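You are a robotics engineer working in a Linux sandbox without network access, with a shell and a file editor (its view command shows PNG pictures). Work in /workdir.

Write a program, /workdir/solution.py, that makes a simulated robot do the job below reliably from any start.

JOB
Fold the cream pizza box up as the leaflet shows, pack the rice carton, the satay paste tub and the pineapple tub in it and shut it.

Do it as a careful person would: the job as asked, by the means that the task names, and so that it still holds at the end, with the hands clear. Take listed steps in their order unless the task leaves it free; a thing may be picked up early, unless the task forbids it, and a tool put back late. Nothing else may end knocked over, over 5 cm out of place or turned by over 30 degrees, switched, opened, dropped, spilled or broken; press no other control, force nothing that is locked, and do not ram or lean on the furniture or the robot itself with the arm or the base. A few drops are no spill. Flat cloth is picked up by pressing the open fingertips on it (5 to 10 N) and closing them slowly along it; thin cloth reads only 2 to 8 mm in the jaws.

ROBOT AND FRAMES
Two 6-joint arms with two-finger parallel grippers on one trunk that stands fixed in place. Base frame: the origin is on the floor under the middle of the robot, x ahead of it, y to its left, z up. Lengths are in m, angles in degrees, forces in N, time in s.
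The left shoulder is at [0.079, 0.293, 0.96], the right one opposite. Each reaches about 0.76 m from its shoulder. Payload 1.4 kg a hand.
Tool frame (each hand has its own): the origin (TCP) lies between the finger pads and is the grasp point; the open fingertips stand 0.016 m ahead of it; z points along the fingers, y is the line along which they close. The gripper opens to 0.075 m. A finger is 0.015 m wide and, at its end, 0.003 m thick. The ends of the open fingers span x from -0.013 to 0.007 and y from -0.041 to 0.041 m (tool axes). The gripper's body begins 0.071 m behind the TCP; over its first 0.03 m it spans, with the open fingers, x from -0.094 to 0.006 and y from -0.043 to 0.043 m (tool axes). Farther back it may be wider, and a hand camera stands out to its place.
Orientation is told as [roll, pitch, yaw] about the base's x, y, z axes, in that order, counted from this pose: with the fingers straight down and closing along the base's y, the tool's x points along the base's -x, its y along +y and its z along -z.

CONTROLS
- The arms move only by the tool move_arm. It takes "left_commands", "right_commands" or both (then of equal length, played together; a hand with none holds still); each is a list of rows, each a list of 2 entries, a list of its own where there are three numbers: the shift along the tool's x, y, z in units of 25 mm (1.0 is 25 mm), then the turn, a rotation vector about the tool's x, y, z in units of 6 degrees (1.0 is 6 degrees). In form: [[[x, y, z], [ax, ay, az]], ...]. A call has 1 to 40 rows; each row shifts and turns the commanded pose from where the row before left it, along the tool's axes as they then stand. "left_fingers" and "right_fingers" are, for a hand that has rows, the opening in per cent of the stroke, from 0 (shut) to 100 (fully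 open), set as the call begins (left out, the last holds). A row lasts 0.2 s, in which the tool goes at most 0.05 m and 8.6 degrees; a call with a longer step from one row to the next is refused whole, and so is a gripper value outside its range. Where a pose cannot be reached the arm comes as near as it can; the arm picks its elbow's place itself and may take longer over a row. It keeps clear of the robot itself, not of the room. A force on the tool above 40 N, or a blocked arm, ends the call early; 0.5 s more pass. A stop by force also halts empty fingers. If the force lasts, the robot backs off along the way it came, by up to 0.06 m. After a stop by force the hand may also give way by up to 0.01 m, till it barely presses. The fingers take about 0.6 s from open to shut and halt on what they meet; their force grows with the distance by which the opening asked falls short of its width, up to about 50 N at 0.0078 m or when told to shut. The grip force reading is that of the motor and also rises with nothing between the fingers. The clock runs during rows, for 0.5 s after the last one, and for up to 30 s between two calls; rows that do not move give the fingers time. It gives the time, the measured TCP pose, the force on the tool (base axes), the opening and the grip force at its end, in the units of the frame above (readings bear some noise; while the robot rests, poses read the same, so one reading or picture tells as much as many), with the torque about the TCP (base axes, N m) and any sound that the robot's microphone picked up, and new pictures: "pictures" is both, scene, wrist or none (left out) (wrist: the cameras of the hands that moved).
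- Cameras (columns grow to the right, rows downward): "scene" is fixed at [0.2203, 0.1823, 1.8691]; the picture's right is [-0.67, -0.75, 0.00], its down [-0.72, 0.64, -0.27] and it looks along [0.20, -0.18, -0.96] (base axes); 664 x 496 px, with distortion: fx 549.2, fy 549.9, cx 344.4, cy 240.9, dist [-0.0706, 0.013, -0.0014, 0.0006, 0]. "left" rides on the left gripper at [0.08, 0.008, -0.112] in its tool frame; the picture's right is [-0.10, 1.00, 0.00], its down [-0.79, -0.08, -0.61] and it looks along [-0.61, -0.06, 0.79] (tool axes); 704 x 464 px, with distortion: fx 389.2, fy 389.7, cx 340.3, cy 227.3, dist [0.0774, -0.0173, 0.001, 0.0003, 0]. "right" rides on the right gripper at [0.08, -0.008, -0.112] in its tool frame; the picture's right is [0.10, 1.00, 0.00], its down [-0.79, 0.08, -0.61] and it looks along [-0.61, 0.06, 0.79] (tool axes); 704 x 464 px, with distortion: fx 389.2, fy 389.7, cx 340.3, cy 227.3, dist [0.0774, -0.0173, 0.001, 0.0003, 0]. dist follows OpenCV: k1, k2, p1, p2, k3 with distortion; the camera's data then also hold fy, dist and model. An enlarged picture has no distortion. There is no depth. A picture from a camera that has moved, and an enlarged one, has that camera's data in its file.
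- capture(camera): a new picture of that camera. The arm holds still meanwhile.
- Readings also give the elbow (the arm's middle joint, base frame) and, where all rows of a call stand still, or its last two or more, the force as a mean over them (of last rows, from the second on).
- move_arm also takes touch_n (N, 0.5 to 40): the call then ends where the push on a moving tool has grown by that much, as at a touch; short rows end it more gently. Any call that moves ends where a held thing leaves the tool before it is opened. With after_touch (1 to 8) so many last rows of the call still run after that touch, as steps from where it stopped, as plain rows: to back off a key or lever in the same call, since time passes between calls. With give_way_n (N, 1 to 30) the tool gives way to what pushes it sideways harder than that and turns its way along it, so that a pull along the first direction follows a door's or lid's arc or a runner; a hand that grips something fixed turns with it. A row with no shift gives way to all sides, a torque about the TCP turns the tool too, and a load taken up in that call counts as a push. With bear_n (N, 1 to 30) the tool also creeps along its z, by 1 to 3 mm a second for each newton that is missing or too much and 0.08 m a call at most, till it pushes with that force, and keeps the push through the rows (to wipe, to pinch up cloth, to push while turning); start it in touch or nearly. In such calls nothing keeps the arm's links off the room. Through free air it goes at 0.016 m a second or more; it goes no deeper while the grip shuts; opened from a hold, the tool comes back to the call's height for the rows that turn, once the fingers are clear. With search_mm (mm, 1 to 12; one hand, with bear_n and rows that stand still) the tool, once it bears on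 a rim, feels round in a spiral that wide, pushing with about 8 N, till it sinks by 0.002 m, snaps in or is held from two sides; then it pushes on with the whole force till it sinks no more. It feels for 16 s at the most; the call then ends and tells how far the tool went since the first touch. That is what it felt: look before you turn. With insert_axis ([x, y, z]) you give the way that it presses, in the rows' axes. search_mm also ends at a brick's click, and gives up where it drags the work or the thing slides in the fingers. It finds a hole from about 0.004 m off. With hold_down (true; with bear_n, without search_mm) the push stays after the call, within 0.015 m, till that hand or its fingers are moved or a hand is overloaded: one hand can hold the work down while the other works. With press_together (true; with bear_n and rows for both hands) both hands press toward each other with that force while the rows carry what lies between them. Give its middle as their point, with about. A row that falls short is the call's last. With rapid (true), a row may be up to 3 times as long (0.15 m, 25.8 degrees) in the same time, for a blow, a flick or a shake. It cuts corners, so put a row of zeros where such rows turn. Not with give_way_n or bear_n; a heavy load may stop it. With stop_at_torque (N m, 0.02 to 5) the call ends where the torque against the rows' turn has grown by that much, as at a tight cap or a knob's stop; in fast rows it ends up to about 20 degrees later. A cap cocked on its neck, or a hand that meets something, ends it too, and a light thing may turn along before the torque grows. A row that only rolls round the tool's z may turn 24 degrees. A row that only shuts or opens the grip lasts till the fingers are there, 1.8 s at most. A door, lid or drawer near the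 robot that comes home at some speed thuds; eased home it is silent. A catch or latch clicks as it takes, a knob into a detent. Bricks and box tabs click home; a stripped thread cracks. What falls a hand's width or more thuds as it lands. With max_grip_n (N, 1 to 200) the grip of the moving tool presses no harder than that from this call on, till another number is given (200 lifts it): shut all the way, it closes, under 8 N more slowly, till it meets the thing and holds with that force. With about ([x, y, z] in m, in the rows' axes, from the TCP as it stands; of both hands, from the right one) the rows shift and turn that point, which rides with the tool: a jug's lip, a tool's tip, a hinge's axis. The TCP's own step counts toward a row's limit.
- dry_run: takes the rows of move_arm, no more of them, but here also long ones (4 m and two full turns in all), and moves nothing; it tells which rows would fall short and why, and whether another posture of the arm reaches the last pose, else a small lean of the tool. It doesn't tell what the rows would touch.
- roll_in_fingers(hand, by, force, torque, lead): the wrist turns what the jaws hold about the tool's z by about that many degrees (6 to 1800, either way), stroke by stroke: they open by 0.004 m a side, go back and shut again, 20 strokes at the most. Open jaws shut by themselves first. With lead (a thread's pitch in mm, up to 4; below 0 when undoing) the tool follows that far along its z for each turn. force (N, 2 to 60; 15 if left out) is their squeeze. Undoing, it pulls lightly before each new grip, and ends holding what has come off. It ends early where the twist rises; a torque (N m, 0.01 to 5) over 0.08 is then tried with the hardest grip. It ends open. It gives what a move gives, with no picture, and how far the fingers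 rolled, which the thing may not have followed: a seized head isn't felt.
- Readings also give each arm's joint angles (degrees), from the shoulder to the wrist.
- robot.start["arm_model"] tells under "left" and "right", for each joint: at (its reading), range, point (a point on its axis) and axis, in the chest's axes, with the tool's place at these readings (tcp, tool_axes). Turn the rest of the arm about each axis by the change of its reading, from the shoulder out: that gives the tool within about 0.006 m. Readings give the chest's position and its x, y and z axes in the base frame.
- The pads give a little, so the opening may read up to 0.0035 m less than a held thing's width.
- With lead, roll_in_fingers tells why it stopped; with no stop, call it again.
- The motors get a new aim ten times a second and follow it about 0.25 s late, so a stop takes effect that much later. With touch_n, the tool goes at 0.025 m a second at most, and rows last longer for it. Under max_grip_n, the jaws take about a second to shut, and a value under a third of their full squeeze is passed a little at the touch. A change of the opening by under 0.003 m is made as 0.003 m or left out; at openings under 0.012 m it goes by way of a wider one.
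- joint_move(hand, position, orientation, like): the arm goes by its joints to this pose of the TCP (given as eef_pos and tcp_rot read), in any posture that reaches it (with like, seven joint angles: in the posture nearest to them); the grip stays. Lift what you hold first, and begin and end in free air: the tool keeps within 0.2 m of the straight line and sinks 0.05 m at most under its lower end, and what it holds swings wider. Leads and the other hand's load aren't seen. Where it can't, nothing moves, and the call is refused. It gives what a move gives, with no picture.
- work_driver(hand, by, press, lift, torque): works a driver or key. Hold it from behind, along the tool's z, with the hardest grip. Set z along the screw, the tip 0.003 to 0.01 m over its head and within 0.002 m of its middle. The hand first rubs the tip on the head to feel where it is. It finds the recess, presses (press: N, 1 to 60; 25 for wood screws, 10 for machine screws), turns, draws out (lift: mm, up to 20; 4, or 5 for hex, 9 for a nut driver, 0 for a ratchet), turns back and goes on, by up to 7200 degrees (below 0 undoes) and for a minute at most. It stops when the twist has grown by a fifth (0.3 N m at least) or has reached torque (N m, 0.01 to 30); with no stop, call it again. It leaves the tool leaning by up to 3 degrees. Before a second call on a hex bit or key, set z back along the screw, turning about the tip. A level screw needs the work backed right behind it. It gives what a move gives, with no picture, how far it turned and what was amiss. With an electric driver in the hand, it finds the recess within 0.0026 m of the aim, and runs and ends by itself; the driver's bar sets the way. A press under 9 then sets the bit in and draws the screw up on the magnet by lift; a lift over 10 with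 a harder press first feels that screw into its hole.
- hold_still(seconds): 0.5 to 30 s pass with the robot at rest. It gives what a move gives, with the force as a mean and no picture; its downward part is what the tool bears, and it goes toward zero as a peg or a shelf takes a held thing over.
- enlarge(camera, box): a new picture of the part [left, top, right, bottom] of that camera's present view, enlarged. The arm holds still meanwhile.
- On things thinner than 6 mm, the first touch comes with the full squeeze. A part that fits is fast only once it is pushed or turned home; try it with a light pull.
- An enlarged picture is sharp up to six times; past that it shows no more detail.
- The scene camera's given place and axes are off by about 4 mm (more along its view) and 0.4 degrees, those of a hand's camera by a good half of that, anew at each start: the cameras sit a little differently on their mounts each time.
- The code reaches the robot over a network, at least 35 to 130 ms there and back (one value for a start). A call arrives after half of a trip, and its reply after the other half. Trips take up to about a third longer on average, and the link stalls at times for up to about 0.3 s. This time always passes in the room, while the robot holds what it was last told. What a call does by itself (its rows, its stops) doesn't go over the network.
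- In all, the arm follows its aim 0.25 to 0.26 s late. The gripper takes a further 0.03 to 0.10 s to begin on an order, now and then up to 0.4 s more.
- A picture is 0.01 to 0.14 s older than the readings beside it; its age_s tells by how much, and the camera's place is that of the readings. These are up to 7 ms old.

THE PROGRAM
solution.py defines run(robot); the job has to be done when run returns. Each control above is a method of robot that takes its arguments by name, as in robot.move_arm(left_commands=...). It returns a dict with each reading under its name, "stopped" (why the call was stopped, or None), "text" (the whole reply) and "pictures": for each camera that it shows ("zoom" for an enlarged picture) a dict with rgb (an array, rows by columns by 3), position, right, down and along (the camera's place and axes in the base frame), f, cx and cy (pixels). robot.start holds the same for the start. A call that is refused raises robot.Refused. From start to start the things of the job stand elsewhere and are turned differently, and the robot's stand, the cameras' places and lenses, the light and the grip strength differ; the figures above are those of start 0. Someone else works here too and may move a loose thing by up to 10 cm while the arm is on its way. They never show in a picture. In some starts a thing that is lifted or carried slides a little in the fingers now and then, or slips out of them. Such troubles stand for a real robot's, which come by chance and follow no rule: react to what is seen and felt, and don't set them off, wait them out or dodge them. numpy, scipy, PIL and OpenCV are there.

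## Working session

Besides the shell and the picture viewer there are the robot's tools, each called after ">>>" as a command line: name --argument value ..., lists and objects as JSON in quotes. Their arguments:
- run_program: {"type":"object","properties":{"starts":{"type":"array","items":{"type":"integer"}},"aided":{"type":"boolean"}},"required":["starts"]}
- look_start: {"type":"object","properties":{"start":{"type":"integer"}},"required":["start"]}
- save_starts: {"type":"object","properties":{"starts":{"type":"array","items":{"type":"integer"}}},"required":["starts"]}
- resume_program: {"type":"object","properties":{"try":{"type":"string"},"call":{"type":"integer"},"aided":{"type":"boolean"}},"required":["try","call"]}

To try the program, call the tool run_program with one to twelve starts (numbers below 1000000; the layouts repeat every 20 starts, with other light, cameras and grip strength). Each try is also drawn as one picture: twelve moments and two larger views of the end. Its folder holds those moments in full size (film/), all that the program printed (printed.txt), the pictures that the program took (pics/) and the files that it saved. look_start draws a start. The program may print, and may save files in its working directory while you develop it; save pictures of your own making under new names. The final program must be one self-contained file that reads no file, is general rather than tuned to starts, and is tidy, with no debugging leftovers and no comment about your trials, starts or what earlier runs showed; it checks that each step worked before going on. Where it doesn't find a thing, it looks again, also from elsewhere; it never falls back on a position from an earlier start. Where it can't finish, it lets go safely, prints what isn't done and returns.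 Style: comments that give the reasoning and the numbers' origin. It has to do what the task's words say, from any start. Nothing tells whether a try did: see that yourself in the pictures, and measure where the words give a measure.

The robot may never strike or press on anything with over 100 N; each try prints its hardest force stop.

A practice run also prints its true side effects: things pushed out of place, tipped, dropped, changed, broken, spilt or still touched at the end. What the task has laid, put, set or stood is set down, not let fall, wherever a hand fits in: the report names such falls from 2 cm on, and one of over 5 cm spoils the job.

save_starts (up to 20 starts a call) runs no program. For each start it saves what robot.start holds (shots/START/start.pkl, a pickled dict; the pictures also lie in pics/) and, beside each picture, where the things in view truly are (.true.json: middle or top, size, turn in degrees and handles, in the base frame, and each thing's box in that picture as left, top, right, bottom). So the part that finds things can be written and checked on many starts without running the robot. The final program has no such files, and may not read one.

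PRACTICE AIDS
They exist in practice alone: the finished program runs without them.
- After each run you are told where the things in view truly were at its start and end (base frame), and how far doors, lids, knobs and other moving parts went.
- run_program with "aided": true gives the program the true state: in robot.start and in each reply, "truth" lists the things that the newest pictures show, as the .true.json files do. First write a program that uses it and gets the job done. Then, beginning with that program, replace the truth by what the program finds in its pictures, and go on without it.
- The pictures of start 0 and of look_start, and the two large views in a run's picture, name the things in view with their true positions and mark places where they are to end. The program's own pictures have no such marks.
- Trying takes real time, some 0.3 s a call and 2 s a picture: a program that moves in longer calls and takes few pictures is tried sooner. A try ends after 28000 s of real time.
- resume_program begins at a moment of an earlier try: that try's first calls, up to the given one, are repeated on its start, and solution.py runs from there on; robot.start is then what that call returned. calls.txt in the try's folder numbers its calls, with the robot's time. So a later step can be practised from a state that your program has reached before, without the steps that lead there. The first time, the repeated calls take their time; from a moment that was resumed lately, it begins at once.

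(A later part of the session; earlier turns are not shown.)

```bash
cd /workdir && cat src/m_pack.py src/n_run.py
```

```text
# ------------------------------------------------------------------------------------------- packing and shutting

GRASP_HEIGHT = 0.013        # of the fingertips over what a thing stands on, m
GRASP_LEANS = (-10, 0, 10, 18, 25, 32, 40)      # with the camera's side low, the fingers' broad side clears the walls


def grasps(bench, arm, item, box, packed):
    """Ways to have a thing between the fingers, where it stands now or at its spot in the box; and for each candidate
    a number that tells how the thing then sits in the hand."""
    frame, foot = item.spot_in(box) if packed else (item.frame, item.foot)
    lean, along, across, azimuth = grid(GRASP_LEANS, (0,) if item.round else (0, -0.02, 0.02),
                                        (0,) if packed else (0, -0.008, 0.008),
                                        range(0, 360, 15 if item.round and not packed else 180))
    side = heading(frame.place[2] + azimuth)
    points = frame.origin + UP * (foot - TABLE + GRASP_HEIGHT) + side * col(along) + np.cross(UP, side) * col(across)
    ways = Ways(arm, bench.room, axes(-UP * col(cosd(lean)) - side * col(sind(lean)), side), TIP, points[:, None],
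                NO_FORCE, 0.06 * abs(lean - 25) + 40 * abs(along) + 250 * abs(across),
                item.size[1] + 0.008 if packed else STROKE, 0.07 * UP, (0, 0.07 * UP), box.raised(), clear=0.001,
                but=item)
    return ways, lean + along


def plan_pack(bench, box, item):
    """Taking and putting with the thing sitting alike in the hand, so that it stays upright. The left hand has the
    lid in its way, and is asked only if the right one can't."""
    for arm in (bench.right, bench.left) if item.frame else ():
        (takes, taken), (puts, put) = (grasps(bench, arm, item, box, packed) for packed in (False, True))
        rolls = [ik(arm.foot, ways.poses[0][:, 0], ways.poses[1][:, 0])[0][:, 5] for ways in (takes, puts)]
        cost = col(takes.cost) + puts.cost + 0.02 * abs(col(rolls[0]) - rolls[1])
        cost[col(taken[takes.numbers]) != put[puts.numbers]] = np.inf
        if cost.min(initial=np.inf) < np.inf:
            i, j = np.unravel_index(cost.argmin(), cost.shape)
            return takes[i], puts[j]
    raise NoWay(f'the {item.name} is out of reach')


def in_reach(bench, item, frame):
    """Whether the thing could be packed from there."""
    now, item.frame = item.frame, frame
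    try:
        return bool(plan_pack(bench, bench.box, item))
    except NoWay:
        return False
    finally:
        item.frame = now


def fetch(bench, item):
    """Drags a thing that no grasp reaches to where one does, under the shut fingertips."""
    here, lift = item.frame, UP * (item.foot - TABLE)
    R, lean, _ = upright_hands(here, (0, 15, 30, 45), range(0, 360, 45), range(0, 360, 30))
    top, sides = here.origin + lift + UP * item.size[2], item.outline(here, item.foot, (1,))
    for shift in (far * heading(toward) for far in (0.035, 0.06, 0.09) for toward in range(0, 360, 45)):
        if min(bench.room.gap(sides + shift, item).min(), bench.room.inside(top + shift) - 0.03) > 0.005 and \
                all(in_reach(bench, item, here.moved(*share * shift[:2])) for share in (1, 0.7)):
            with suppress(NoWay):
                way = cheapest(*(Ways(arm, bench.room, R, TIP, A([top, top + shift]), 3 * unit(shift) - 4 * UP,
                                      0.05 * lean, leave=(-1, 0.04 * UP), card=bench.box.raised(), but=item)
                                 for arm in bench.arms))
                break
    else:
        raise GiveUp(f'reaching the {item.name}')
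    arm, (first, last) = way.arm, way.aims
    bench.approach(way)
    arm.move(first.off(0.008 * UP))
    arm.settle(1)
    arm.move(first.off(force=-4 * UP), step=0.004)
    arm.lead([last], tries=4)
    end = arm.now()
    arm.move(end, end.off(0.04 * UP), step=0.01)
    item.frame = here.moved(*(end.point - top)[:2])


def hover_over(bench, item):
    """Brings a hand over a thing; its camera has the last word on where that is. Returns how to take and put it."""
    for _ in range(5):
        if not item.frame:
            bench.find(item)
        if not in_reach(bench, item, item.frame):
            fetch(bench, item)
        take, before = plan_pack(bench, bench.box, item)[0], item.frame
        bench.approach(take)
        # From a hand that leans far, the label is seen too flat on; it then looks from higher up.
        if not (bench.spot(item, bench.take(take.arm), before, 0.05) or
                bench.spot(item, bench.glance(take.arm, item.outline(before, item.foot, (2,))), before, 0.1)):
            item.frame = None
        elif norm(item.frame.origin - before.origin) < 0.015:
            take, put = plan_pack(bench, bench.box, item)
            arm = take.arm
            if norm(turned(arm.aim.R, take.hover.R)) > 12 or norm(arm.aim.p - take.hover.p) > 0.04:
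                bench.approach(take)
            return take, put
    raise Setback(f'the {item.name} was not where it had been seen')


def carry_over(bench, item, put, load):
    """Takes a thing over its spot in the box, also if the box is moved meanwhile. Returns the way to put it."""
    for _ in range(3):
        bench.go(put.arm, put.hover, item.size[1], load)
        with suppress(Moved):
            bench.confirm(put.arm)
            return put
        puts, seats = grasps(bench, put.arm, item, bench.box, True)
        alike = np.flatnonzero(seats[puts.numbers] == seats[put.number])
        if not len(alike):
            break
        put = puts[alike[0]]
    raise NoWay(f'the {item.name} cannot be put in from here')


def pack(bench, item):
    if not can_finish(bench):
        park(bench)
    take, put = hover_over(bench, item)
    arm, aim, place = take.arm, take.aims[0], (item.frame, item.foot)
    load = (item.outline(*place, (0, 2)) - aim.p) @ aim.R
    bench.make_room(put)
    arm.move(aim.off(0.033 * UP))
    arm.settle()
    arm.move(aim, step=0.01)
    arm.settle(1)
    if abs(arm.grip(0.0, max_grip_n=15) - item.size[1]) > 0.007:
        raise Setback(f'the {item.name} is not between the fingers')
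    item.frame, bench.carrier = None, arm
    arm.move(take.exit, step=0.02)
    try:
        put, place = carry_over(bench, item, put, load), item.spot_in(bench.box)
    except NoWay as setback:        # so it goes back to where it stood
        print(setback)
        put = take
        bench.go(arm, take.hover, item.size[1], load)
    aim = put.aims[0]
    arm.move(aim.off(0.05 * UP))
    arm.settle()
    arm.move(aim.off(0.004 * UP), step=0.01)
    arm.settle(1)
    arm.move(aim.off(force=-2 * UP), step=0.004)
    arm.grip(float(arm.read('finger_gap')) + 0.008, aim.off(), 2, max_grip_n=200)
    (item.frame, item.foot), bench.carrier = place, None
    arm.move(put.exit, step=0.015)
    if not bench.spot(item, bench.take(arm), item.frame, 0.04):
        bench.find(item)


# While the flap is tucked in: the lid's inclination, the y (mm) of the fingertip and its push (N). The flap springs
# out to 68 degrees and passes behind the front wall from 97 on. Pushed at its very edge that takes 3 N, about what the
# box bears without sliding; so the fingertip keeps just above the wall, and the edge slides down the fingers' flank.
TUCK = A([(162, -106, 0), (162, -86, 1), (162.5, -74, 2.5), (165, -73, 3), (168, -74, 3)], float)
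OVER_WALL = 54
STOP = -91      # y (mm) of shut fingertips that touch the front wall from outside


def lowering(box):
    """Rows of the back wall's and the lid's angle, how far from the lid's hinge it is pushed (mm) and how hard (N).
    The back wall has to be upright before the wings come down, or they jam on the back ears. A fresh lid's crease is
    stiff enough for that; one that has been bent before is first pushed close to its hinge."""
    back, lid = box['back'], box['lid']
    if lid < 22:
        keys = [(back, lid, 151, 0.3), (max(back, 80), lid + 9, 105, 1.5), (90, lid + 20, 90, 2)]
    else:
        keys = [(back, lid, 14, 0.5), (90, min(lid + 4, 58), 14, 5)]
    keys = A(keys + [(90, TUCK[0, 0] - 90, 90, 2)], float)
    rows = [np.linspace(a, b, int(max(abs(b - a)[:2].sum() / 5, abs(b - a)[2] / 12)) + 1, endpoint=False)
            for a, b in zip(keys, keys[1:])]
    return np.vstack(rows + [(90, inclination - 90, 90, 2) for inclination in [*TUCK[:, 0], 173, 181]])


def plan_shut(bench, box):
    """The left fingertips push the lid. The right ones stop the box from sliding, and then tuck the flap in."""
    frame, (back, lid, lever, force) = box.frame, lowering(box).T
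    lowered = box.bent({'back': back, 'lid': lid})
    flank = (163 - lever) * np.tan(np.radians(np.maximum(0, 63 - back - lid)))      # meets a low lid's edge first
    points, inward = lowered.at('lid', np.c_[25 + 0 * lever, 131.5 + lever, -2 - flank]), lowered.along('lid', UP)
    left = Pads(-frame.ey, 0.0, (45,), (0, 15))
    R = turn(frame.ex, np.interp(back + lid, (110, 155), (0, 23))) @ left.R[:, None]    # end on, the pads do not slip
    pushes = Ways(bench.left, bench.room, R, TIP, points, inward * col(force), 0.2 * left.lean, 0.0,
                  -0.01 * inward[0] - 0.06 * left.R[:, :, 2], (-1, 0.04 * UP))
    points = frame.at([(-15, STOP, 28), (-15, -106, 36)] + [(-15, y, OVER_WALL) for y in TUCK[:, 1]])
    forces = frame.ey * col(np.r_[0, 0, TUCK[:, 2]])
    right = Pads(frame.ey, 0.0, (30,), (0, 15, 30))
    tucks = Ways(bench.right, bench.room, right.R, TIP, points, forces, 0.1 * right.lean, 0.0,
                 0.04 * UP - 0.008 * frame.ey, (-1, 0.03 * (UP - frame.ey)))
    options = [(pushes.cost[i] + tucks.cost[j], i, j) for i, push in enumerate(pushes.bodies)
               for j, tuck in enumerate(tucks.bodies) if arms_gap(push, tuck[:, 1:2]).min() > 0.005 and
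               arms_gap(push[:, -len(TUCK) - 3:-3], tuck[:, 3:-1]).min() > 0.005]
    if not options:
        raise NoWay('the two hands find no room to shut the lid')
    cost, i, j = min(options)
    push = pushes[i]
    push.cost = cost
    return push, tucks[j]


def plan_end(bench, box, _):
    """The plan for shutting, for a place where the box can also be packed."""
    push, _ = plan_shut(bench, box)
    for item in bench.room.items:
        try:
            push.cost += sum(way.cost for way in plan_pack(bench, box, item)) / 2
        except NoWay:
            push.cost += 8 + cheapest(grasps(bench, bench.right, item, box, True)[0]).cost
    return push,


def can_finish(bench):
    with suppress(NoWay):
        return bool(plan_end(bench, bench.box, None))
    return False


def park(bench):
    """Stands the tray where it can be packed and shut. What is in it goes along."""
    held_plan(bench, plan_end)
    let_go(bench)
    for item in bench.room.items:
        if item.packed:
            item.frame = item.spot_in(bench.box)[0]


def shut(bench):
    if not can_finish(bench):
        park(bench)
    push, tuck = plan_shut(bench, bench.box)
    left, right, ey, first = bench.left, bench.right, bench.box.frame.ey, len(push.aims) - len(TUCK) - 2
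    stop = tuck.aims[0]
    bench.approach(tuck)
    bench.confirm(right)
    right.move(stop.off(-0.006 * ey))
    right.settle()
    right.move(stop.off(force=0.5 * ey), step=0.005)
    with bench.staying(right):
        bench.approach(push)
    left.move(push.hover.back(-0.06))
    left.settle(1)
    for k in range(0, first, 4):
        aims = push.aims[k:min(k + 4, first)]
        bench.rig.move({left: aims, right: [stop.off(force=ey * max(0.5, -0.7 * aims[-1].force @ ey))]}, {}, 0.012)
        if left.catch_up(5) > 0.025:
            raise Setback('the lid jams')
    right.move(stop.off(force=1.5 * ey))
    slid = ey * np.clip((right.now().point - stop.point) @ ey, -0.012, 0.004)
    right.trim = np.zeros(6)
    right.move(tuck.aims[1].off(slid), step=0.015)
    for on_lid, on_flap in zip(push.aims[first:], tuck.aims[2:]):
        aims = {left: [on_lid.off(slid, on_lid.force - 0.4 * on_flap.force)], right: [on_flap.off(slid, on_flap.force)]}
        for _ in range(3):
            bench.rig.move(aims, {}, 0.01)
            if max(left.catch_up(7), right.catch_up(4)) < 0.003:
                break
    if (on_flap.point + slid - right.now().point) @ ey > 0.007:     # pressed now, the flap would be bent outward
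        raise Setback('the flap does not give way')
    # The flap's edge may now stand on the wall, if the box has slid, or the lid may rest on the fingers' flank. So the
    # fingertip first pushes harder and then draws back, while the lid is pressed more and more.
    on_lid, left.trim = push.aims[-2], np.zeros(6)
    for press, depth, force in ((5, 0, 4), (7, 0.004, 5.5), (11, 0, 3), (12, -0.005, 0)):
        bench.rig.move({left: [on_lid.off(slid, -press * UP - 0.4 * force * ey)],
                        right: [on_flap.off(slid + depth * ey, force * ey)]}, {}, 0.008, 1)
        if left.now().point[2] < on_lid.point[2] + 0.005:
            break
    else:
        raise Setback('the flap does not go in')
    right.trim = np.zeros(6)
    bench.rig.move({left: [on_lid.off(slid, -5 * UP)], right: [right.now().off(-0.012 * ey), tuck.exit]}, {}, 0.01)
    left.lead([push.aims[-1].off(slid, -4 * UP - ey)], 0.0015, most=9)
    bench.rig.wait(3)
    left.move(push.aims[-1].off(slid), push.exit, step=0.008)
    bench.rig.wait(5)       # a lid that is not held springs open slowly
    bench.box = bench.box.bent({'flap': 90.0})
    bench.look({'back': (10, 89, 92), 'lid': (0, 90, 97)})


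# --------------------------------------------------------------------------------------------------------- the job

def back_off(bench):
    """Takes the push off both hands, sets down or opens what they hold, and lifts them clear."""
    for arm in sorted(bench.arms, key=lambda arm: arm.busy):
        if arm is bench.right:
            with suppress(Setback, GiveUp):
                set_level(bench)
        arm.trim, arm.busy = np.zeros(6), False
        now, gap = arm.now(), float(arm.read('finger_gap'))
        try:
            if arm is bench.carrier and gap > 0.02:
                arm.move(now.off(UP * (TABLE + 0.01 - now.point[2])), step=0.005, touch_n=6)
        except Setback:     # the touch that was wanted
            now = arm.now()
        for part in (lambda: arm.move(now, step=0.01), lambda: gap > 0.001 and arm.grip(gap + 0.015, max_grip_n=200),
                     lambda: arm.move(now.back(0.03), now.back(0.03).off(0.03 * UP), step=0.012)):
            try:
                part()
            except Setback:
                pass
    if bench.grip:
        bench.box = bench.box.put(Frame(*bench.box.frame.place[:3]))
    bench.grip = bench.carrier = None


def insist(bench, what, step, good=None, fair=None, tries=4):
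    """Repeats a step, in other postures if there are any, till it has run through and what is seen or heard tells
    that it is done well; in the end it is enough if it is done fairly."""
    upset = done = False
    for attempt in range(tries + 1):
        for arm in bench.arms:
            arm.shunned, arm.used = arm.shunned + arm.used if attempt else [], []
        try:
            if upset:
                back_off(bench)
                if bench.sightings:     # before they are calibrated, the hands' cameras cannot measure the box
                    bench.look_afresh()
            upset = False
            if good() if good else done:
                return
            if attempt < tries:
                step()
                done = True
        except Setback as setback:
            print(f'{what}: {setback}')
            upset = True
    if upset or not (fair and fair()):
        raise GiveUp(what)


def bend_to(bench, crease, least, fair, step, *args):
    insist(bench, f'folding the {crease}', lambda: step(bench, *args), lambda: bench.box[crease] > least,
           lambda: bench.box[crease] > fair)


def get_bearings(bench):
    def step():
        bench.find_blank()
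        bench.find_room(bench.calibrate(6, True))

    insist(bench, 'finding the blank and what lies round it', step)


def lay_out(bench):
    def step():
        bring(bench, next(places(bench, bench.box, FLAT_YAWS, spare=0.018))[0])
        bench.calibrate(4, False)

    insist(bench, 'laying the blank out', step)


def fold_tray(bench):
    for s in (1, -1):
        bend_to(bench, 'side' + MARK[s], 11, 8, tip_blank, s)
    for s in (1, -1):
        bend_to(bench, 'side' + MARK[s], 79, 70, raise_side, s)
    for ear in ('front ear+', 'front ear-', 'back ear+', 'back ear-'):
        bend_to(bench, ear, 76, 66, fold_ear, ear)
    bend_to(bench, 'front', 15, 11, rock_tray, 'front')
    insist(bench, 'rolling the front wall over', lambda: curl_front(bench), lambda: hook(bench.box) > 43,
           lambda: hook(bench.box) > 28, 3)
    insist(bench, 'locking the front wall', lambda: lock_front(bench), lambda: bench.rig.clicks >= 2,
           lambda: bench.rig.clicks >= 1)       # each of the two tabs clicks home
    bench.box = bench.box.bent(TRAY)


def fold_lid(bench):
    bend_to(bench, 'back', 8, 5, rock_tray, 'back')
    insist(bench, 'raising the lid', lambda: raise_lid(bench), lambda: lid_rise(bench.box) > 28)
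    for s in (1, -1):
        bend_to(bench, 'wing' + MARK[s], WING_GOOD, 76, fold_wing, s)
    bend_to(bench, 'flap', 58, 50, fold_flap)
    insist(bench, 'setting the tray down', lambda: park(bench))


def fill(bench):
    """A thing that has first to be dragged within reach waits till the others have made room. When all are in, they
    are looked over once more."""
    items = sorted(bench.room.items, key=lambda item: not in_reach(bench, item, item.frame))
    for last_round in (False, True):
        for item in items:
            insist(bench, f'packing the {item.name}', lambda: pack(bench, item), lambda: is_packed(bench, item, 73),
                   lambda: is_packed(bench, item, 79), 1 if last_round and item.packed else 4)
        if not last_round:
            insist(bench, 'looking the things over', lambda: look_over(bench))


def look_over(bench):
    view = bench.glance(bench.right, bench.box.frame.at(block((-70, 0, 70), (-70, 0, 70), (35,))))
    bench.confirm(bench.right)
    for item in bench.room.items:
        bench.spot(item, view, bench.box.frame, 0.2)
        is_packed(bench, item, 79)


def is_packed(bench, item, within):
    """Whether all of the thing stands within so many mm of the box's middle; the walls are at 80."""
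    item.packed = bool(item.frame) and \
        abs(bench.box.frame.local(item.outline(item.frame, item.foot, (0,)))[:, :2]).max() < within
    return item.packed


def close(bench):
    insist(bench, 'shutting the lid', lambda: shut(bench), lambda: bench.box['back'] + bench.box['lid'] > 174)
    for arm in bench.arms:
        bench.rest(arm)


STAGES = [get_bearings, lay_out, fold_tray, fold_lid, fill, close]


def run(robot):
    bench = Bench(robot)
    try:
        for stage in STAGES:
            stage(bench)
    except (GiveUp, Setback, robot.Refused) as failure:
        print(f'Not done: {failure}, and all that comes after it.')
        back_off(bench)
```

```bash
cd /workdir && dev/lg 103_start34 735 | cut -c1-220 | head -90; cat runs/103_start34/printed.txt
```

```text
===== 103_start34
  -> 388,55,9 B30  -> 388,55,9  |fe+-7
[744 1082] pack rice carton  -> 388,55,9  |fe+-9
[766 1116] pack satay paste tub
[775 1130] back_off  -> 388,56,9
[791 1151] pack satay paste tub
[791 1151] find satay paste tub
[796 1163] spot satay paste tub False [0.396 -0.072 0. 0.] true [0.401 -0.057 55.189 0.] [0.74, 0.773] 180
[798 1165] spot satay paste tub False [0.396 -0.072 0. 0.] true [0.401 -0.057 55.189 0.] [0.74, 0.773] 180
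[798 1165] find satay paste tub
[803 1174] spot satay paste tub False [0.396 -0.073 0. 0.] true [0.401 -0.057 55.189 0.] [0.74, 0.773] 180
[805 1176] spot satay paste tub False [0.396 -0.073 0. 0.] true [0.401 -0.057 55.189 0.] [0.74, 0.773] 180
[805 1176] find satay paste tub
[810 1185] spot satay paste tub False [0.396 -0.072 0. 0.] true [0.401 -0.057 55.189 0.] [0.74, 0.773] 180
[812 1187] spot satay paste tub False [0.396 -0.072 0. 0.] true [0.401 -0.057 55.189 0.] [0.74, 0.773] 180
[812 1187] find satay paste tub
[815 1192] spot satay paste tub False None true [0.401 -0.057 55.189 0.] [0.74, 0.773] 180
[817 1195] spot satay paste tub False None true [0.401 -0.057 55.189 0.] [0.74, 0.773] 180
[819 1199] spot satay paste tub False None true [0.401 -0.057 55.189 0.] [0.74, 0.773] 180
[821 1201] spot satay paste tub False None true [0.401 -0.057 55.189 0.] [0.74, 0.773] 180
[823 1205] spot satay paste tub False None true [0.401 -0.057 55.189 0.] [0.74, 0.773] 180
[823 1205] Traceback (most recent call last):    File "solution.py", line 3070, in run
    File "solution.py", line 2894, in fill
    File "solution.py", line 2834, in insist
    File "solution.py", line 2894, in <lambda>
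    File "solution.py", line 3060, in g
    File "solution.py", line 2634, in pack
    File "solution.py", line 2598, in hover_over
    File "solution.py", line 3043, in find
    File "solution.py", line 1561, in find
    raise GiveUp('finding the ' + item.name)
    <run_path>.GiveUp: finding the satay paste tub

[823 1205] END real 1513 cpu 131 mem 363 true [0.388 0.056 9.189 0.] F89 T85 I94 B30 fl65 s-91 fe-90 be-90 w-88 s+89 fe+90 be+92 w+88
packing the satay paste tub: stopped in row 5 (right hand): the held thing left the tool; the commanded pose is now the measured one
```

View /workdir/runs/103_start34/film.png

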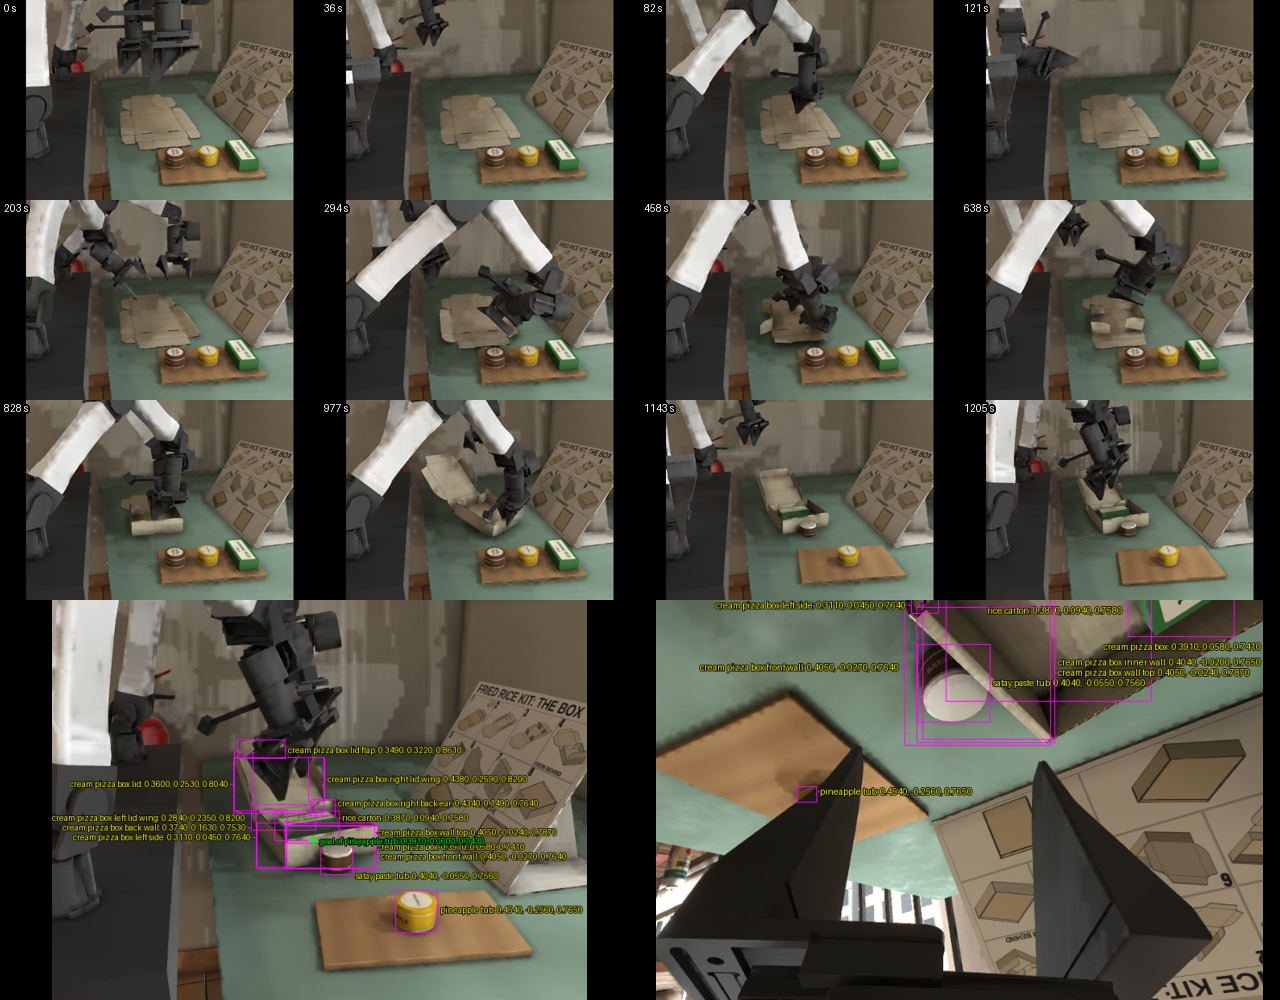

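```bash
cd /workdir && cat src/f_room.py src/h_bench.py
```

```text
# ---------------------------------------------------------------------------------------------------- the room

class Chart:
    """A square of the table as cells seen from above, for finding things that may be anywhere in it."""

    def __init__(self, middle, half, cell):
        self.cell, self.middle, offsets = cell, A(middle[:2]), np.arange(-half, half + 1e-6, cell)
        self.xy = self.middle + np.stack(np.meshgrid(offsets, offsets, indexing='ij'), -1)

    def read(self, view, image, height):
        return view.read(image, view.camera.project(np.dstack([self.xy, np.full(self.xy.shape[:2], height)])))

    def fused(self, views, image_of, height):
        """The mean over the views that see each cell; nil where none does."""
        total = sum(self.read(view, image_of(view) * view.open, height) for view in views)
        return total / np.maximum(sum(self.read(view, view.open, height) for view in views), 0.5)

    def patch(self, shapes, grow=0.0):
        """Mask of these convex outlines (m, about its middle), or of a ring of this width round them."""
        size = int((max(abs(shape[:, :2]).max() for shape in shapes) + grow) / self.cell) + 2
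        inside = np.zeros((2 * size + 1,) * 2, np.uint8)
        for shape in shapes:
            corners = ((shape[:, 1::-1] / self.cell + size) * 16).round().astype(np.int32)
            cv2.fillConvexPoly(inside, cv2.convexHull(corners), 1, shift=4)
        beyond = cv2.distanceTransform(1 - inside, cv2.DIST_L2, 3) * self.cell
        return (inside == 0) & (beyond <= grow) if grow else inside

    def mean(self, signal, shapes, ring=0.0):
        """For each cell, the signal's mean under the shapes (or the ring round them) when they are put there."""
        patch = self.patch(shapes, ring).astype(np.float32)
        return cv2.filter2D(signal, -1, patch / patch.sum(), borderType=cv2.BORDER_CONSTANT)

    def within(self, distance):
        return norm(self.xy - self.middle) < distance

    def best(self, score_at, yaws, allowed):
        """The best score in the maps that score_at gives for each yaw, and its place, to a fraction of a cell."""
        allowed = np.pad(allowed[1:-1, 1:-1], 1)
        score, yaw = max(((score_at(yaw), yaw) for yaw in yaws), key=lambda tried: tried[0][allowed].max())
        i, j = np.unravel_index(np.where(allowed, score, -9).argmax(), score.shape)
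        shift = [np.clip((c - a) / (2 * max(2 * b - a - c, 1e-6)), -0.5, 0.5)
                 for a, b, c in (score[i - 1:i + 2, j], score[i, j - 1:j + 2])]
        return float(score[i, j]), Frame(*self.xy[i, j] + self.cell * A(shift), yaw)


def strip(x, y, yaw):
    return block(x, y, (0,)) @ turn(UP, yaw).T


def seek_box(views, box, swing, within):
    """Finds the box, folded as it is, within this distance and turn of where it was. Returns it and a score to 1."""
    chart, level = Chart(box.frame.place, min(within + 0.36, 0.7), 0.004), TABLE + CARD / 1000
    signals = [chart.read(view, 1.0 * view.card - view.table, level) for view in views]

    def score_at(yaw):
        solids, total = box.put(box.frame.moved(dyaw=yaw)).solids(), 0
        for view, signal in zip(views, signals):
            eye = view.camera.position
            shadows = [(eye + (s - eye) * col((eye[2] - level) / np.maximum(eye[2] - s[:, 2], (eye[2] - level) / 2)))
                       [:, :2] - chart.middle for s in solids]
            total = total + chart.mean(signal, shadows) - chart.mean(signal, shadows, 0.025)
        return total / (2 * len(views))

    score, found = chart.best(score_at, np.arange(-swing, swing + 1, 3), chart.within(within))
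    return box.put(Frame(*found.place + [0, 0, *box.frame.place[2:]])), score


def blank_in(view, box):
    """The flat blank, moved by up to a centimetre so that it fits this view."""
    return refine([view], box, {}, (0.01, 0.01, 3, 0), (0, 0), (8, 5, 3, 2), shades=False)[0]


class Item:
    """A thing to pack. It is found by the white label on its top and the hues round that, whose bounds are rim.

    The tubs differ only in that one is yellow. This decides which is which, but never hides one: both go in alike.
    """

    def __init__(self, name, size, label, rim, yellow, spot):
        self.name, self.size, self.label, self.rim, self.yellow, self.spot = name, A(size), label, A(rim), yellow, spot
        self.round = size[0] == size[1]
        self.frame, self.foot, self.packed = None, TABLE + BOARD_SIZE[2], False

    def spot_in(self, box):
        """Its frame and the height of its foot once it is packed."""
        return Frame(*box.frame.at(*self.spot, 0)[:2], box.frame.place[2]), TABLE + CARD / 1000

    def outline(self, frame, foot, levels):
        """Points round it, were it standing there; the levels run from 0 at its foot to 2 at its top."""
        ring = heading(np.arange(0, 360, 45))[:, :2] if self.round else block((-1, 0, 1), (-1, 1), (0,))[:, :2]
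        return frame.at(500 * self.size * A([(x, y, z) for x, y in ring for z in levels])) + UP * (foot - TABLE)

    def seek(self, view, near, within, foot, others):
        """Its place, were it standing at the height foot and clear of the others, and a score up to 1. What the view
        does not show counts neither for nor against a place."""
        chart, wide = Chart(near, within + 0.07, 0.002), within > 0.03
        rim_like = ((view.hue > self.rim[0]) & (view.hue < self.rim[1])).all(-1)
        layers = np.dstack([view.open, view.light + view.hue[..., 1], rim_like, view.hue]) * col(view.open)
        layers = chart.read(view, layers, foot + self.size[2])

        def score_at(yaw):      # a white label is far brighter in blue light than any of the rims
            sums = [chart.mean(layers, [self.label @ turn(UP, yaw).T], ring) for ring in (0, 0.005)]
            label, rim = (each[..., 1:] / np.maximum(each[..., :1], 0.05) for each in sums)
            off_hue = 4 * np.maximum(norm(label[..., 2:] - LABEL_HUE) - 0.13, 0) + np.maximum(0.7 - rim[..., 1], 0) + \
                wide * self.yellow * np.clip(rim[..., 3] + 0.35, -0.15, 0.15)
            in_view = np.interp(np.minimum(*sums)[..., 0], (0.25, 0.45, 1), (0, 0.87, 1))
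            return in_view * (np.tanh((label - rim)[..., 0] / 0.7) - off_hue)

        allowed = chart.within(within)
        for other in others if wide else ():
            allowed &= norm(chart.xy - other.frame.place[:2]) > 0.028
        score, frame = chart.best(score_at, [0] if self.round else np.arange(0, 180, 6), allowed)
        return (score, frame) if self.round else chart.best(score_at, frame.place[2] + np.arange(-4, 5), allowed)


# Sizes (m) and hues as the pictures show them. The spots (box frame, mm) leave 16 mm or more between the things.
BOARD_SIZE, LEAFLET_SIZE, LEAFLET_LEAN = A([0.15, 0.25, 0.009]), A([0.193, 0.42, 0.265]), 20
CARTON = (0.11, 0.05, 0.03), block((-0.049, 0.049), (-0.0175, 0.0175), (0,)), ((-0.8, -0.8), (0.11, -0.01))
TUB = (0.052, 0.052, 0.033), heading(np.arange(0, 360, 15)) * 0.02, ((0.3, -2.5), (0.8, 0.05))
ITEMS = [('rice carton', *CARTON, 0, (0, 38)), ('satay paste tub', *TUB, -1, (-34, -30)),
         ('pineapple tub', *TUB, 1, (34, -30))]


def block_gap(points, frame, size, foot=TABLE):
    """Distance of points from an upright block."""
    beyond = abs(frame.local(points) / 1000 - UP * (foot - TABLE + size[2] / 2)) - size / 2
    return norm(np.maximum(beyond, 0)) + np.minimum(beyond.max(-1), 0)


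class Room:
    """What lies round the box. Edge and leaflet are frames whose x points away from the robot."""

    def __init__(self):
        self.edge = self.board = None
        self.leaflet = Frame(0.46, 0, 0)        # till it is seen, the arms keep to the near part of their reach
        self.items = [Item(*item) for item in ITEMS]

    def survey(self, views, blank):
        """Finds the table's near edge, the leaflet's foot and the board; returns what is still missing."""
        chart = Chart((0.5, 0.05), 0.6, 0.004)
        table = np.max([chart.read(view, view.table & view.open, TABLE) for view in views], 0)
        paper = chart.fused(views, lambda view: 1.0 - view.like(BOARD_HUE, 0.11) - 2.0 * view.table, TABLE)
        flat = blank.frame.local(np.dstack([chart.xy, np.full(table.shape, TABLE)]))
        paper[np.max([panel.depth(flat) for panel in PANELS.values()], 0) > -6] = -0.5
        wood = chart.fused(views, lambda view: 1.0 * view.like(BOARD_HUE, 0.11) - view.table, TABLE + BOARD_SIZE[2])

        def edge(yaw):
            return chart.mean(table, [strip((0, 0.04), (-0.35, 0.35), yaw)]) - \
                3 * chart.mean(table, [strip((-0.06, -0.004), (-0.35, 0.35), yaw)])

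        def leaflet(yaw):       # paper behind the line, table in front of it and at both its ends
            half = LEAFLET_SIZE[1] / 2
            ends = [strip((0, 0.03), (s * (half + 0.02), s * (half + 0.05)), yaw) for s in (-1, 1)]
            return 0.5 * chart.mean(paper, [strip((0.002, 0.04), (-half, half), yaw)]) - \
                0.3 * chart.mean(paper, [strip((-0.03, -0.002), (-half, half), yaw)]) - 0.2 * chart.mean(paper, ends)

        def board(yaw):         # the floor is wooden too, but there the wood goes on beyond the outline
            outline = [strip(*np.outer(BOARD_SIZE[:2], (-0.5, 0.5)), yaw)]
            return (chart.mean(wood, outline) - chart.mean(np.maximum(wood, 3 * wood), outline, 0.015)) / 2

        missing, ahead = [], chart.xy[..., 0]       # the wall behind the table is beyond reach, and is left out
        for name, score_at, yaws, allowed, least in (
                ('edge', edge, np.arange(-3, 4), ahead < 0.45, 0.2),
                ('leaflet', leaflet, np.arange(-24, 25, 1.5), (ahead > 0.4) & (ahead < 0.85), 0.55),
                ('board', board, np.arange(0, 180, 3), chart.within(0.55), 0.4)):
            score, frame = chart.best(score_at, yaws, allowed)
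            if score > least:
                setattr(self, name, frame)
            else:
                missing.append(name)
        return missing

    def gap(self, points, but=None):
        """Distance of points from the leaflet (taken as endless sideways), the board and the things but one."""
        x, _, z = np.moveaxis(self.leaflet.local(points) / 1000, -1, 0)
        gaps = [np.maximum(z * sind(LEAFLET_LEAN) - x * cosd(LEAFLET_LEAN), z - LEAFLET_SIZE[2])]
        gaps += [block_gap(points, self.board, BOARD_SIZE)] if self.board else []
        gaps += [block_gap(points, item.frame, item.size, item.foot) for item in self.items
                 if item.frame and item is not but and not item.packed]
        return np.min(gaps, 0)

    def box_gap(self, box):
        """Least distance of the box from all that, and from the trunk's plate."""
        points = box.cloud()
        return min(self.gap(points).min(), block_gap(points, Frame(0, 0, 0), A([0.33, 0.9, 0.07]), 0.8).min())

    def inside(self, points):
        """How far points lie inside the table's edge."""
        return self.edge.local(points)[..., 0] / 1000


# ------------------------------------------------------------------------------------------ moving and looking

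class Bench:
    """The robot with all that it knows: the room, the box and its own errors."""

    def __init__(self, robot):
        self.rig, self.room, self.box = Rig(robot), Room(), None
        self.left, self.right = self.arms = self.rig.arms
        self.rng = np.random.default_rng(0)
        self.scene, self.scene_errors = Camera.told(robot.start['pictures']['scene']), np.zeros(6)
        self.rests = {arm: rest_postures(arm.told, self.scene.position) for arm in self.arms}
        self.tints, self.sightings, self.guesses = {}, [], []
        self.grip = self.held_at = self.carrier = None      # how and where the tray is held; the arm with a thing in it
        self.mounts = {arm: carried(Camera.told(robot.start['pictures'][arm.name]), arm.read_pose(),
                                    (np.zeros(3), np.eye(3))) for arm in self.arms}
        self.fingers = {arm: mount.cover(hand_solids(np.zeros(3), np.eye(3), STROKE), 10)
                        for arm, mount in self.mounts.items()}

    def card(self):
        """Where card stands up, or may do so as far as is known."""
        return np.vstack([NO_LOAD] + [box.raised() for box in [self.box] + self.guesses if box])

    def go(self, arm, aim, opening, load=NO_LOAD):
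        """Takes an arm through the air to an aim, and checks that it has arrived. A fast arm cuts corners, so the
        pieces close to the card are straight and slow."""
        arm.trim = np.zeros(6)
        space = Space(arm, self.room, self.card(), opening, load)
        start, end = (None if len(load) else space.standoff(*at) for at in
                      ((arm.now(), arm.read('finger_gap')), (aim, opening)))
        if start:
            arm.move(start, step=0.02)
        for last_try in (False, True):
            if not arm.in_step:
                arm.get_in_step()
            over = end or aim
            corners = self.route(arm, ik(arm.foot, over.p, over.R)[0], opening, load)
            try:
                arm.move(*paced(arm.foot, corners)[:-1], over, opening=None if len(load) else opening, step=0.049)
                now = arm.now()
                if norm(now.p - over.p) < 0.02 and norm(turned(now.R, over.R)) < 5:
                    break
                arm.in_step = False
                raise OutOfReach(f'the {arm.name} arm has not arrived')
            except OutOfReach:
                if last_try:
                    raise
        if end:
            arm.move(aim, step=0.02)

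    def make_room(self, way):
        """Sends the other arm to rest if it is idle and near any posture of this way."""
        other = way.arm.other
        if not other.busy and arms_gap(way.bodies[:, :, None], other.bodies()).min() < ROOMY:
            with self.staying(way.arm):
                self.rest(other)

    def approach(self, way):
        way.arm.used.append(ik(way.arm.foot, way.aims[0].p, way.aims[0].R)[0])
        self.make_room(way)
        self.go(way.arm, way.hover, way.opening)

    def route(self, arm, goal, opening, load):
        """A clear way for an arm; the other one, if idle and in the way, is sent to rest."""
        for last_try in (arm.other.busy, True):
            space = Space(arm, self.room, self.card(), opening, load)
            if last_try or arms_gap(Posture(arm.foot, goal).capsules(opening), space.other).min() > ROOMY:
                corners = space.route(np.clip(arm.joints(), Q_MIN, Q_MAX), goal, self.rng)
                if corners is not None:
                    return corners
            if last_try:
                raise OutOfReach(f'no clear way for the {arm.name} arm')
            with self.staying(arm):
                self.rest(arm.other)

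    def rest(self, arm, swept=NO_LOAD):
        """Puts an arm aside, clear of the box and of the points that the box is about to sweep through."""
        gaps = Space(arm, self.room, np.vstack([self.card(), swept]), STROKE).measure(self.rests[arm])[0][:, 0]
        posture = Posture(arm.foot, self.rests[arm][np.minimum(gaps, ROOMY + 0.01).argmax()])
        self.go(arm, Aim(posture.p, posture.R), STROKE)

    @staticmethod
    @contextmanager
    def staying(arm):
        was, arm.busy = arm.busy, True
        try:
            yield
        finally:
            arm.busy = was

    def take(self, arm=None, of=None):
        """A picture from an arm's camera, or from the scene camera, enlarged to the points of."""
        name, robot = arm.name if arm else 'scene', self.rig.robot
        if of is None:
            picture = robot.capture(camera=name)['pictures'][name]
        else:
            pixels, size = self.scene.nudged(self.scene_errors).project(of), self.scene.size
            half = size * min(((np.ptp(pixels, axis=0) + 40) / size).max(), 1) / 2
            middle = np.clip((pixels.min(0) + pixels.max(0)) / 2, half, size - half)
            part = np.r_[middle - half, middle + half].astype(int).tolist()
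            picture = robot.enlarge(camera=name, box=part)['pictures']['zoom']
        shot, solids = Shot(picture, arm), [TRUNK]
        for each in self.arms:
            posture, gap = Posture(each.foot, each.joints()), each.read('finger_gap')
            solids += hand_solids(posture.p, posture.R, gap, 1 if each is arm else len(PALM))
            solids += [(ends[:, None] + radius * block(*[(-1, 1)] * 3)).reshape(-1, 3) for ends, radius, link in
                       zip(posture.capsules(gap), CAPSULE_RADIUS, CAPSULE_LINK) if link != 3 and each is not arm]
        view = View(shot.camera(arm.errors if arm else self.scene_errors), solids, self.tints.get(name))
        view.shot, self.tints[name] = shot, view.tint
        return view

    def viewpoints(self, arm, points, reach=(0.2, 0.4), height=0.0):
        """Clear postures from which the arm's camera sees the points; how well (to 1); where the camera then is."""
        a, b, c, d, e, f = self.rng.random((6, 2500))
        mount, steep = self.mounts[arm], col(35 + 53 * a)
        sight = heading(360 * b) * cosd(steep) - UP * sind(steep)
        eye = points.mean(0) - sight * col(np.interp(c, (0, 1), reach))
        # The fingers hide the picture's lower part, so the middle of the points is put above that of the picture.
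        R = axes(sight, heading(360 * d)) @ turn(np.c_[-22 * e, 30 * f - 15, 0 * e]) @ mount.R.T
        p = eye - R @ mount.position
        q, margin = ik(arm.foot, p, R)
        keep = (margin > 8) & (p[:, 2] > TABLE + height) & (R[:, 2, 2] < -0.3)
        p, R, q, eye = p[keep], R[keep], q[keep], eye[keep]
        keep = Space(arm, self.room, self.card(), STROKE).measure(q)[0].min(1) > ROOMY + 0.005
        p, R, q, eye = p[keep], R[keep], q[keep], eye[keep]
        points = points[::len(points) // 60 + 1]
        pixels, rays = mount.project((points - p[:, None]) @ R), points - eye[:, None]
        column, row = np.moveaxis(np.clip(pixels.astype(int), 0, mount.size - 1), -1, 0)
        seen = mount.sees(pixels, 15) & ~self.fingers[arm][row, column] & (unit(rays)[..., 2] < -0.4)
        if self.box:
            seen &= ~self.box.hides(eye[:, None], points + 0 * rays)
        return q, (seen * np.minimum(0.28 / norm(rays), 1)).mean(1), eye

    def visit(self, arm, q):
        posture = Posture(arm.foot, q)
        self.go(arm, Aim(posture.p, posture.R), STROKE)
        return self.take(arm)

    def glance(self, arm, points, unlike=(), **options):
        """A picture of the points from a good place close by, not in the scene camera's way nor like these views."""
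        q, worth, eye = self.viewpoints(arm, points, **options)
        if not len(q):
            return self.take(arm)
        middle, arm_beads = points.mean(0), beads(Posture(arm.foot, q).capsules(STROKE))
        in_the_way = segment_gap(arm_beads, arm_beads, middle, self.scene.position).min(1)
        worth = worth - 0.008 * (abs(q - arm.joints()) / PACE).max(1) - 1.5 * np.maximum(0.14 - in_the_way, 0)
        for view in unlike:
            worth -= 0.5 * np.maximum(1 - norm(unit(eye - middle) - unit(view.camera.position - middle)) / 0.7, 0)
        for best in np.argsort(-worth)[:3]:
            with suppress(OutOfReach):
                return self.visit(arm, q[best])
        return self.take(arm)

    def tour(self, arm, points, count):
        """Pictures of the points from postures as unlike each other as may be."""
        q, worth, _ = self.viewpoints(arm, points, (0.22, 0.5), 0.11)
        good = np.argsort(-worth)[:max(30, (worth > 0.6 * worth.max(initial=0)).sum())]
        chosen = list(good[:1])
        while 0 < len(chosen) < count:
            unlike = norm((q[good, None] - q[chosen]) / [30, 30, 30, 30, 25, 70]).min(1)
            chosen.append(good[np.argmax(unlike * worth[good])])
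        views = []
        while chosen:
            chosen.sort(key=lambda k: -(abs(q[k] - arm.joints()) / PACE).max())
            with suppress(OutOfReach):
                views.append(self.visit(arm, q[chosen.pop()]))
        return views

    def find_blank(self):
        """Searches the table for the flat blank: with the scene camera, and with the hands' if that leaves doubt."""
        for arm in sorted(self.arms, key=lambda arm: -arm.side * arm.command[0][1]):
            self.rest(arm)
        views = [self.take()]
        for arm in (self.left, self.right, self.left, None):
            box, score = seek_box(views, Box(WORKPLACE), 180, 0.45)
            if score > 0.6 or not arm:      # a blank in full view scores 0.8, other light things under 0.5
                break
            area = WORKPLACE.at(block((-100, 0, 100), 80 + 120 * arm.side + A([-120, 0, 120]), (0,)))
            views.append(self.glance(arm, area, views[1:], reach=(0.35, 0.5), height=0.15))
        self.box = blank_in(views[0], box)

    def calibrate(self, count, rough):
        """Both arms tour the flat blank; the errors are then fitted to these and all earlier sightings of it."""
        rim = np.vstack([self.box.at(name, flat[~crease]) for name, (flat, _, crease) in EDGES.items()])
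        for arm in self.arms:
            self.rest(arm)
        views = [self.take(of=rim)]
        for arm in self.arms:
            views += self.tour(arm, rim, count)
            self.rest(arm)
        views.append(self.take(of=rim))
        before, after = (blank_in(view, seek_box([view], self.box, 21, 0.12)[0]) for view in (views[0], views[-1]))
        if norm(before.cloud() - after.cloud()).max() > 0.005:
            raise Setback('the blank was moved while it was being measured')
        for first in (rough, False):
            found = [(view.shot, self.box.frame, sight_blank(view, self.box, first)) for view in views]
            found = [(shot, frame, *sight) for shot, frame, sight in found if sight]
            if min(sum(sighting[0].arm is arm for sighting in found) for arm in self.arms) < count / 2:
                raise Setback('the hands do not see the blank where it was thought to be')
            errors, frames = fit_errors(self.rig, self.sightings + found)
            self.box = Box(frames[-1])
            for view in views:
                view.camera = view.shot.camera(errors[view.shot.arm])
        for arm in self.arms:
            arm.errors, arm.foot = errors[arm], Foot(arm.side, errors[arm][18:])
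        self.scene_errors, self.sightings = errors[None], self.sightings + found
        return views

    def find_room(self, views):
        """Surveys the room in these views and in more from the right hand, and notes where the things stand."""
        views.append(self.take())
        for attempt in range(4):
            missing = self.room.survey(views, self.box)
            if attempt and not missing:
                break
            area = (self.room.board or Frame(0.42, -0.2, 0)).at(block((-70, 0, 70), (-120, -60, 0, 60, 120), (30,)))
            views.append(self.glance(self.right, area, views[-1:]))
        else:
            raise GiveUp('finding the ' + ' and the '.join(missing))
        views = [views[-1], self.take(of=self.room.board.at(block((-120, 120), (-170, 170), (0,))))]
        for item in self.room.items:
            if not any(self.spot(item, view, self.room.board, 0.2) for view in views[::-1]):
                with suppress(GiveUp):      # it is sought again when its turn comes
                    self.find(item)

    def footing(self, frame):
        """The height of what a thing at this place stands on."""
        if block_gap(frame.origin + 0.001 * UP, self.room.board, BOARD_SIZE) < 0:
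            return TABLE + BOARD_SIZE[2]
        return TABLE + CARD / 1000 * (abs(self.box.frame.local(frame.origin)[:2]).max() < 85)

    def spot(self, item, view, near, within):
        """Looks for a thing in a view, and notes its place if it is seen."""
        others = [other for other in self.room.items if other.frame and other is not item]
        for reach in (within, 0.015):       # what it stands on is known only once it has been found
            foot = self.footing(near)
            score, near = item.seek(view, near.origin, reach, foot, others)
        if score > 0.5:     # a label scores 0.7 to 0.95
            item.frame, item.foot = near, foot
        return score > 0.5

    def find(self, item):
        """Searches all round the board and the box for a thing, with the scene camera and then with the hands'."""
        item.frame, places = None, [self.room.board, self.box.frame]
        middle = Frame(*np.mean([place.origin[:2] for place in places], 0), 0)
        for arm in self.arms:
            self.rest(arm)
        view = self.take(of=middle.at(block((-250, 250), (-330, 330), (0,))))
        if self.spot(item, view, middle, 0.4):
            return
        for arm, place in zip((self.right, self.right, self.right, self.left), places + [middle, self.box.frame]):
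            area = place.at(block((-120, 0, 120), (-120, 0, 120), (30,)))
            if self.spot(item, self.glance(arm, area, reach=(0.28, 0.45)), place, 0.25):
                return
        raise GiveUp('finding the ' + item.name)

    def confirm(self, arm):
        """Checks, just before a hand comes down, that the box still is where it was seen."""
        if not self.grip:
            seen = self.track([self.take(arm), self.take(of=self.box.cloud())], self.box, None)
            if norm(seen.cloud(['base']) - self.box.cloud(['base'])).max() > 0.007:
                self.box = seen
                raise Moved('the box has been moved')

    def views_of(self, box, names):
        """Pictures of the named panels: two from the hands that are free, and the scene camera's."""
        points = np.vstack([box.at(name, EDGES[name][0]) for name in names])
        free, views = [arm for arm in self.arms if not arm.busy], []
        free.sort(key=lambda arm: -arm.now().point[2])
        for arm in (free * 2)[:2]:
            views.append(self.glance(arm, points, views))
        return views + [self.take(of=box.cloud())]

    def track(self, views, box, doubts):
        """The box as these views have it. With doubts None, only its place is in question."""
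        ranges = [{name: (low, high) for name, (low, _, high) in doubt.items()} for doubt in doubts or ()]
        best, far = fit_box(views, box, ranges), box if self.grip else seek_box(views, box, 30, 0.13)[0]
        if norm(far.cloud() - best.cloud()).max() > 0.008 and not self.grip:
            other = fit_box(views, far, ranges)
            best = other if agreement(views, other) > max(agreement(views, best) + 0.04, 0.45) else best
        return best if doubts is None else mended(views, best)

    def look(self, *doubts):
        """Measures the box anew. A doubt gives, for a crease that has just been bent or for two in a row, the least,
        the expected and the greatest angle."""
        low, self.box, high = (self.box.bent({name: angles[k] for doubt in doubts for name, angles in doubt.items()})
                               for k in range(3))
        self.guesses = [low, high]
        names = [member for doubt in doubts for member in family(next(iter(doubt)))]
        for least in (0.5, 0.45, 0.35):     # a true fit scores 0.55 to 0.95, a false one under 0.3
            views = self.views_of(self.box, names + ['side-', 'side+', 'front', 'back'] if names else CREASES)
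            seen = self.track(views, self.box, doubts)
            if agreement(views, seen) > least:
                self.box, self.guesses = seen, []
                return
            self.search()
        raise GiveUp('finding the box')

    def search(self):
        """Finds the box roughly, anywhere near and however folded, in the scene camera's picture."""
        for arm in self.arms:
            if not arm.busy:
                with suppress(OutOfReach):
                    self.rest(arm)
        far = self.box if self.grip else seek_box([self.take()], self.box, 45, 0.2)[0]
        views = [self.take(of=np.vstack([self.box.cloud(), far.cloud()]))]
        seen = max((mended(views, fit_box(views, box, [])) for box in (self.box, far)),
                   key=lambda box: agreement(views, box))
        if agreement(views, seen) > 0.4:
            self.box = seen

    def look_afresh(self):
        self.search()
        self.look()
```

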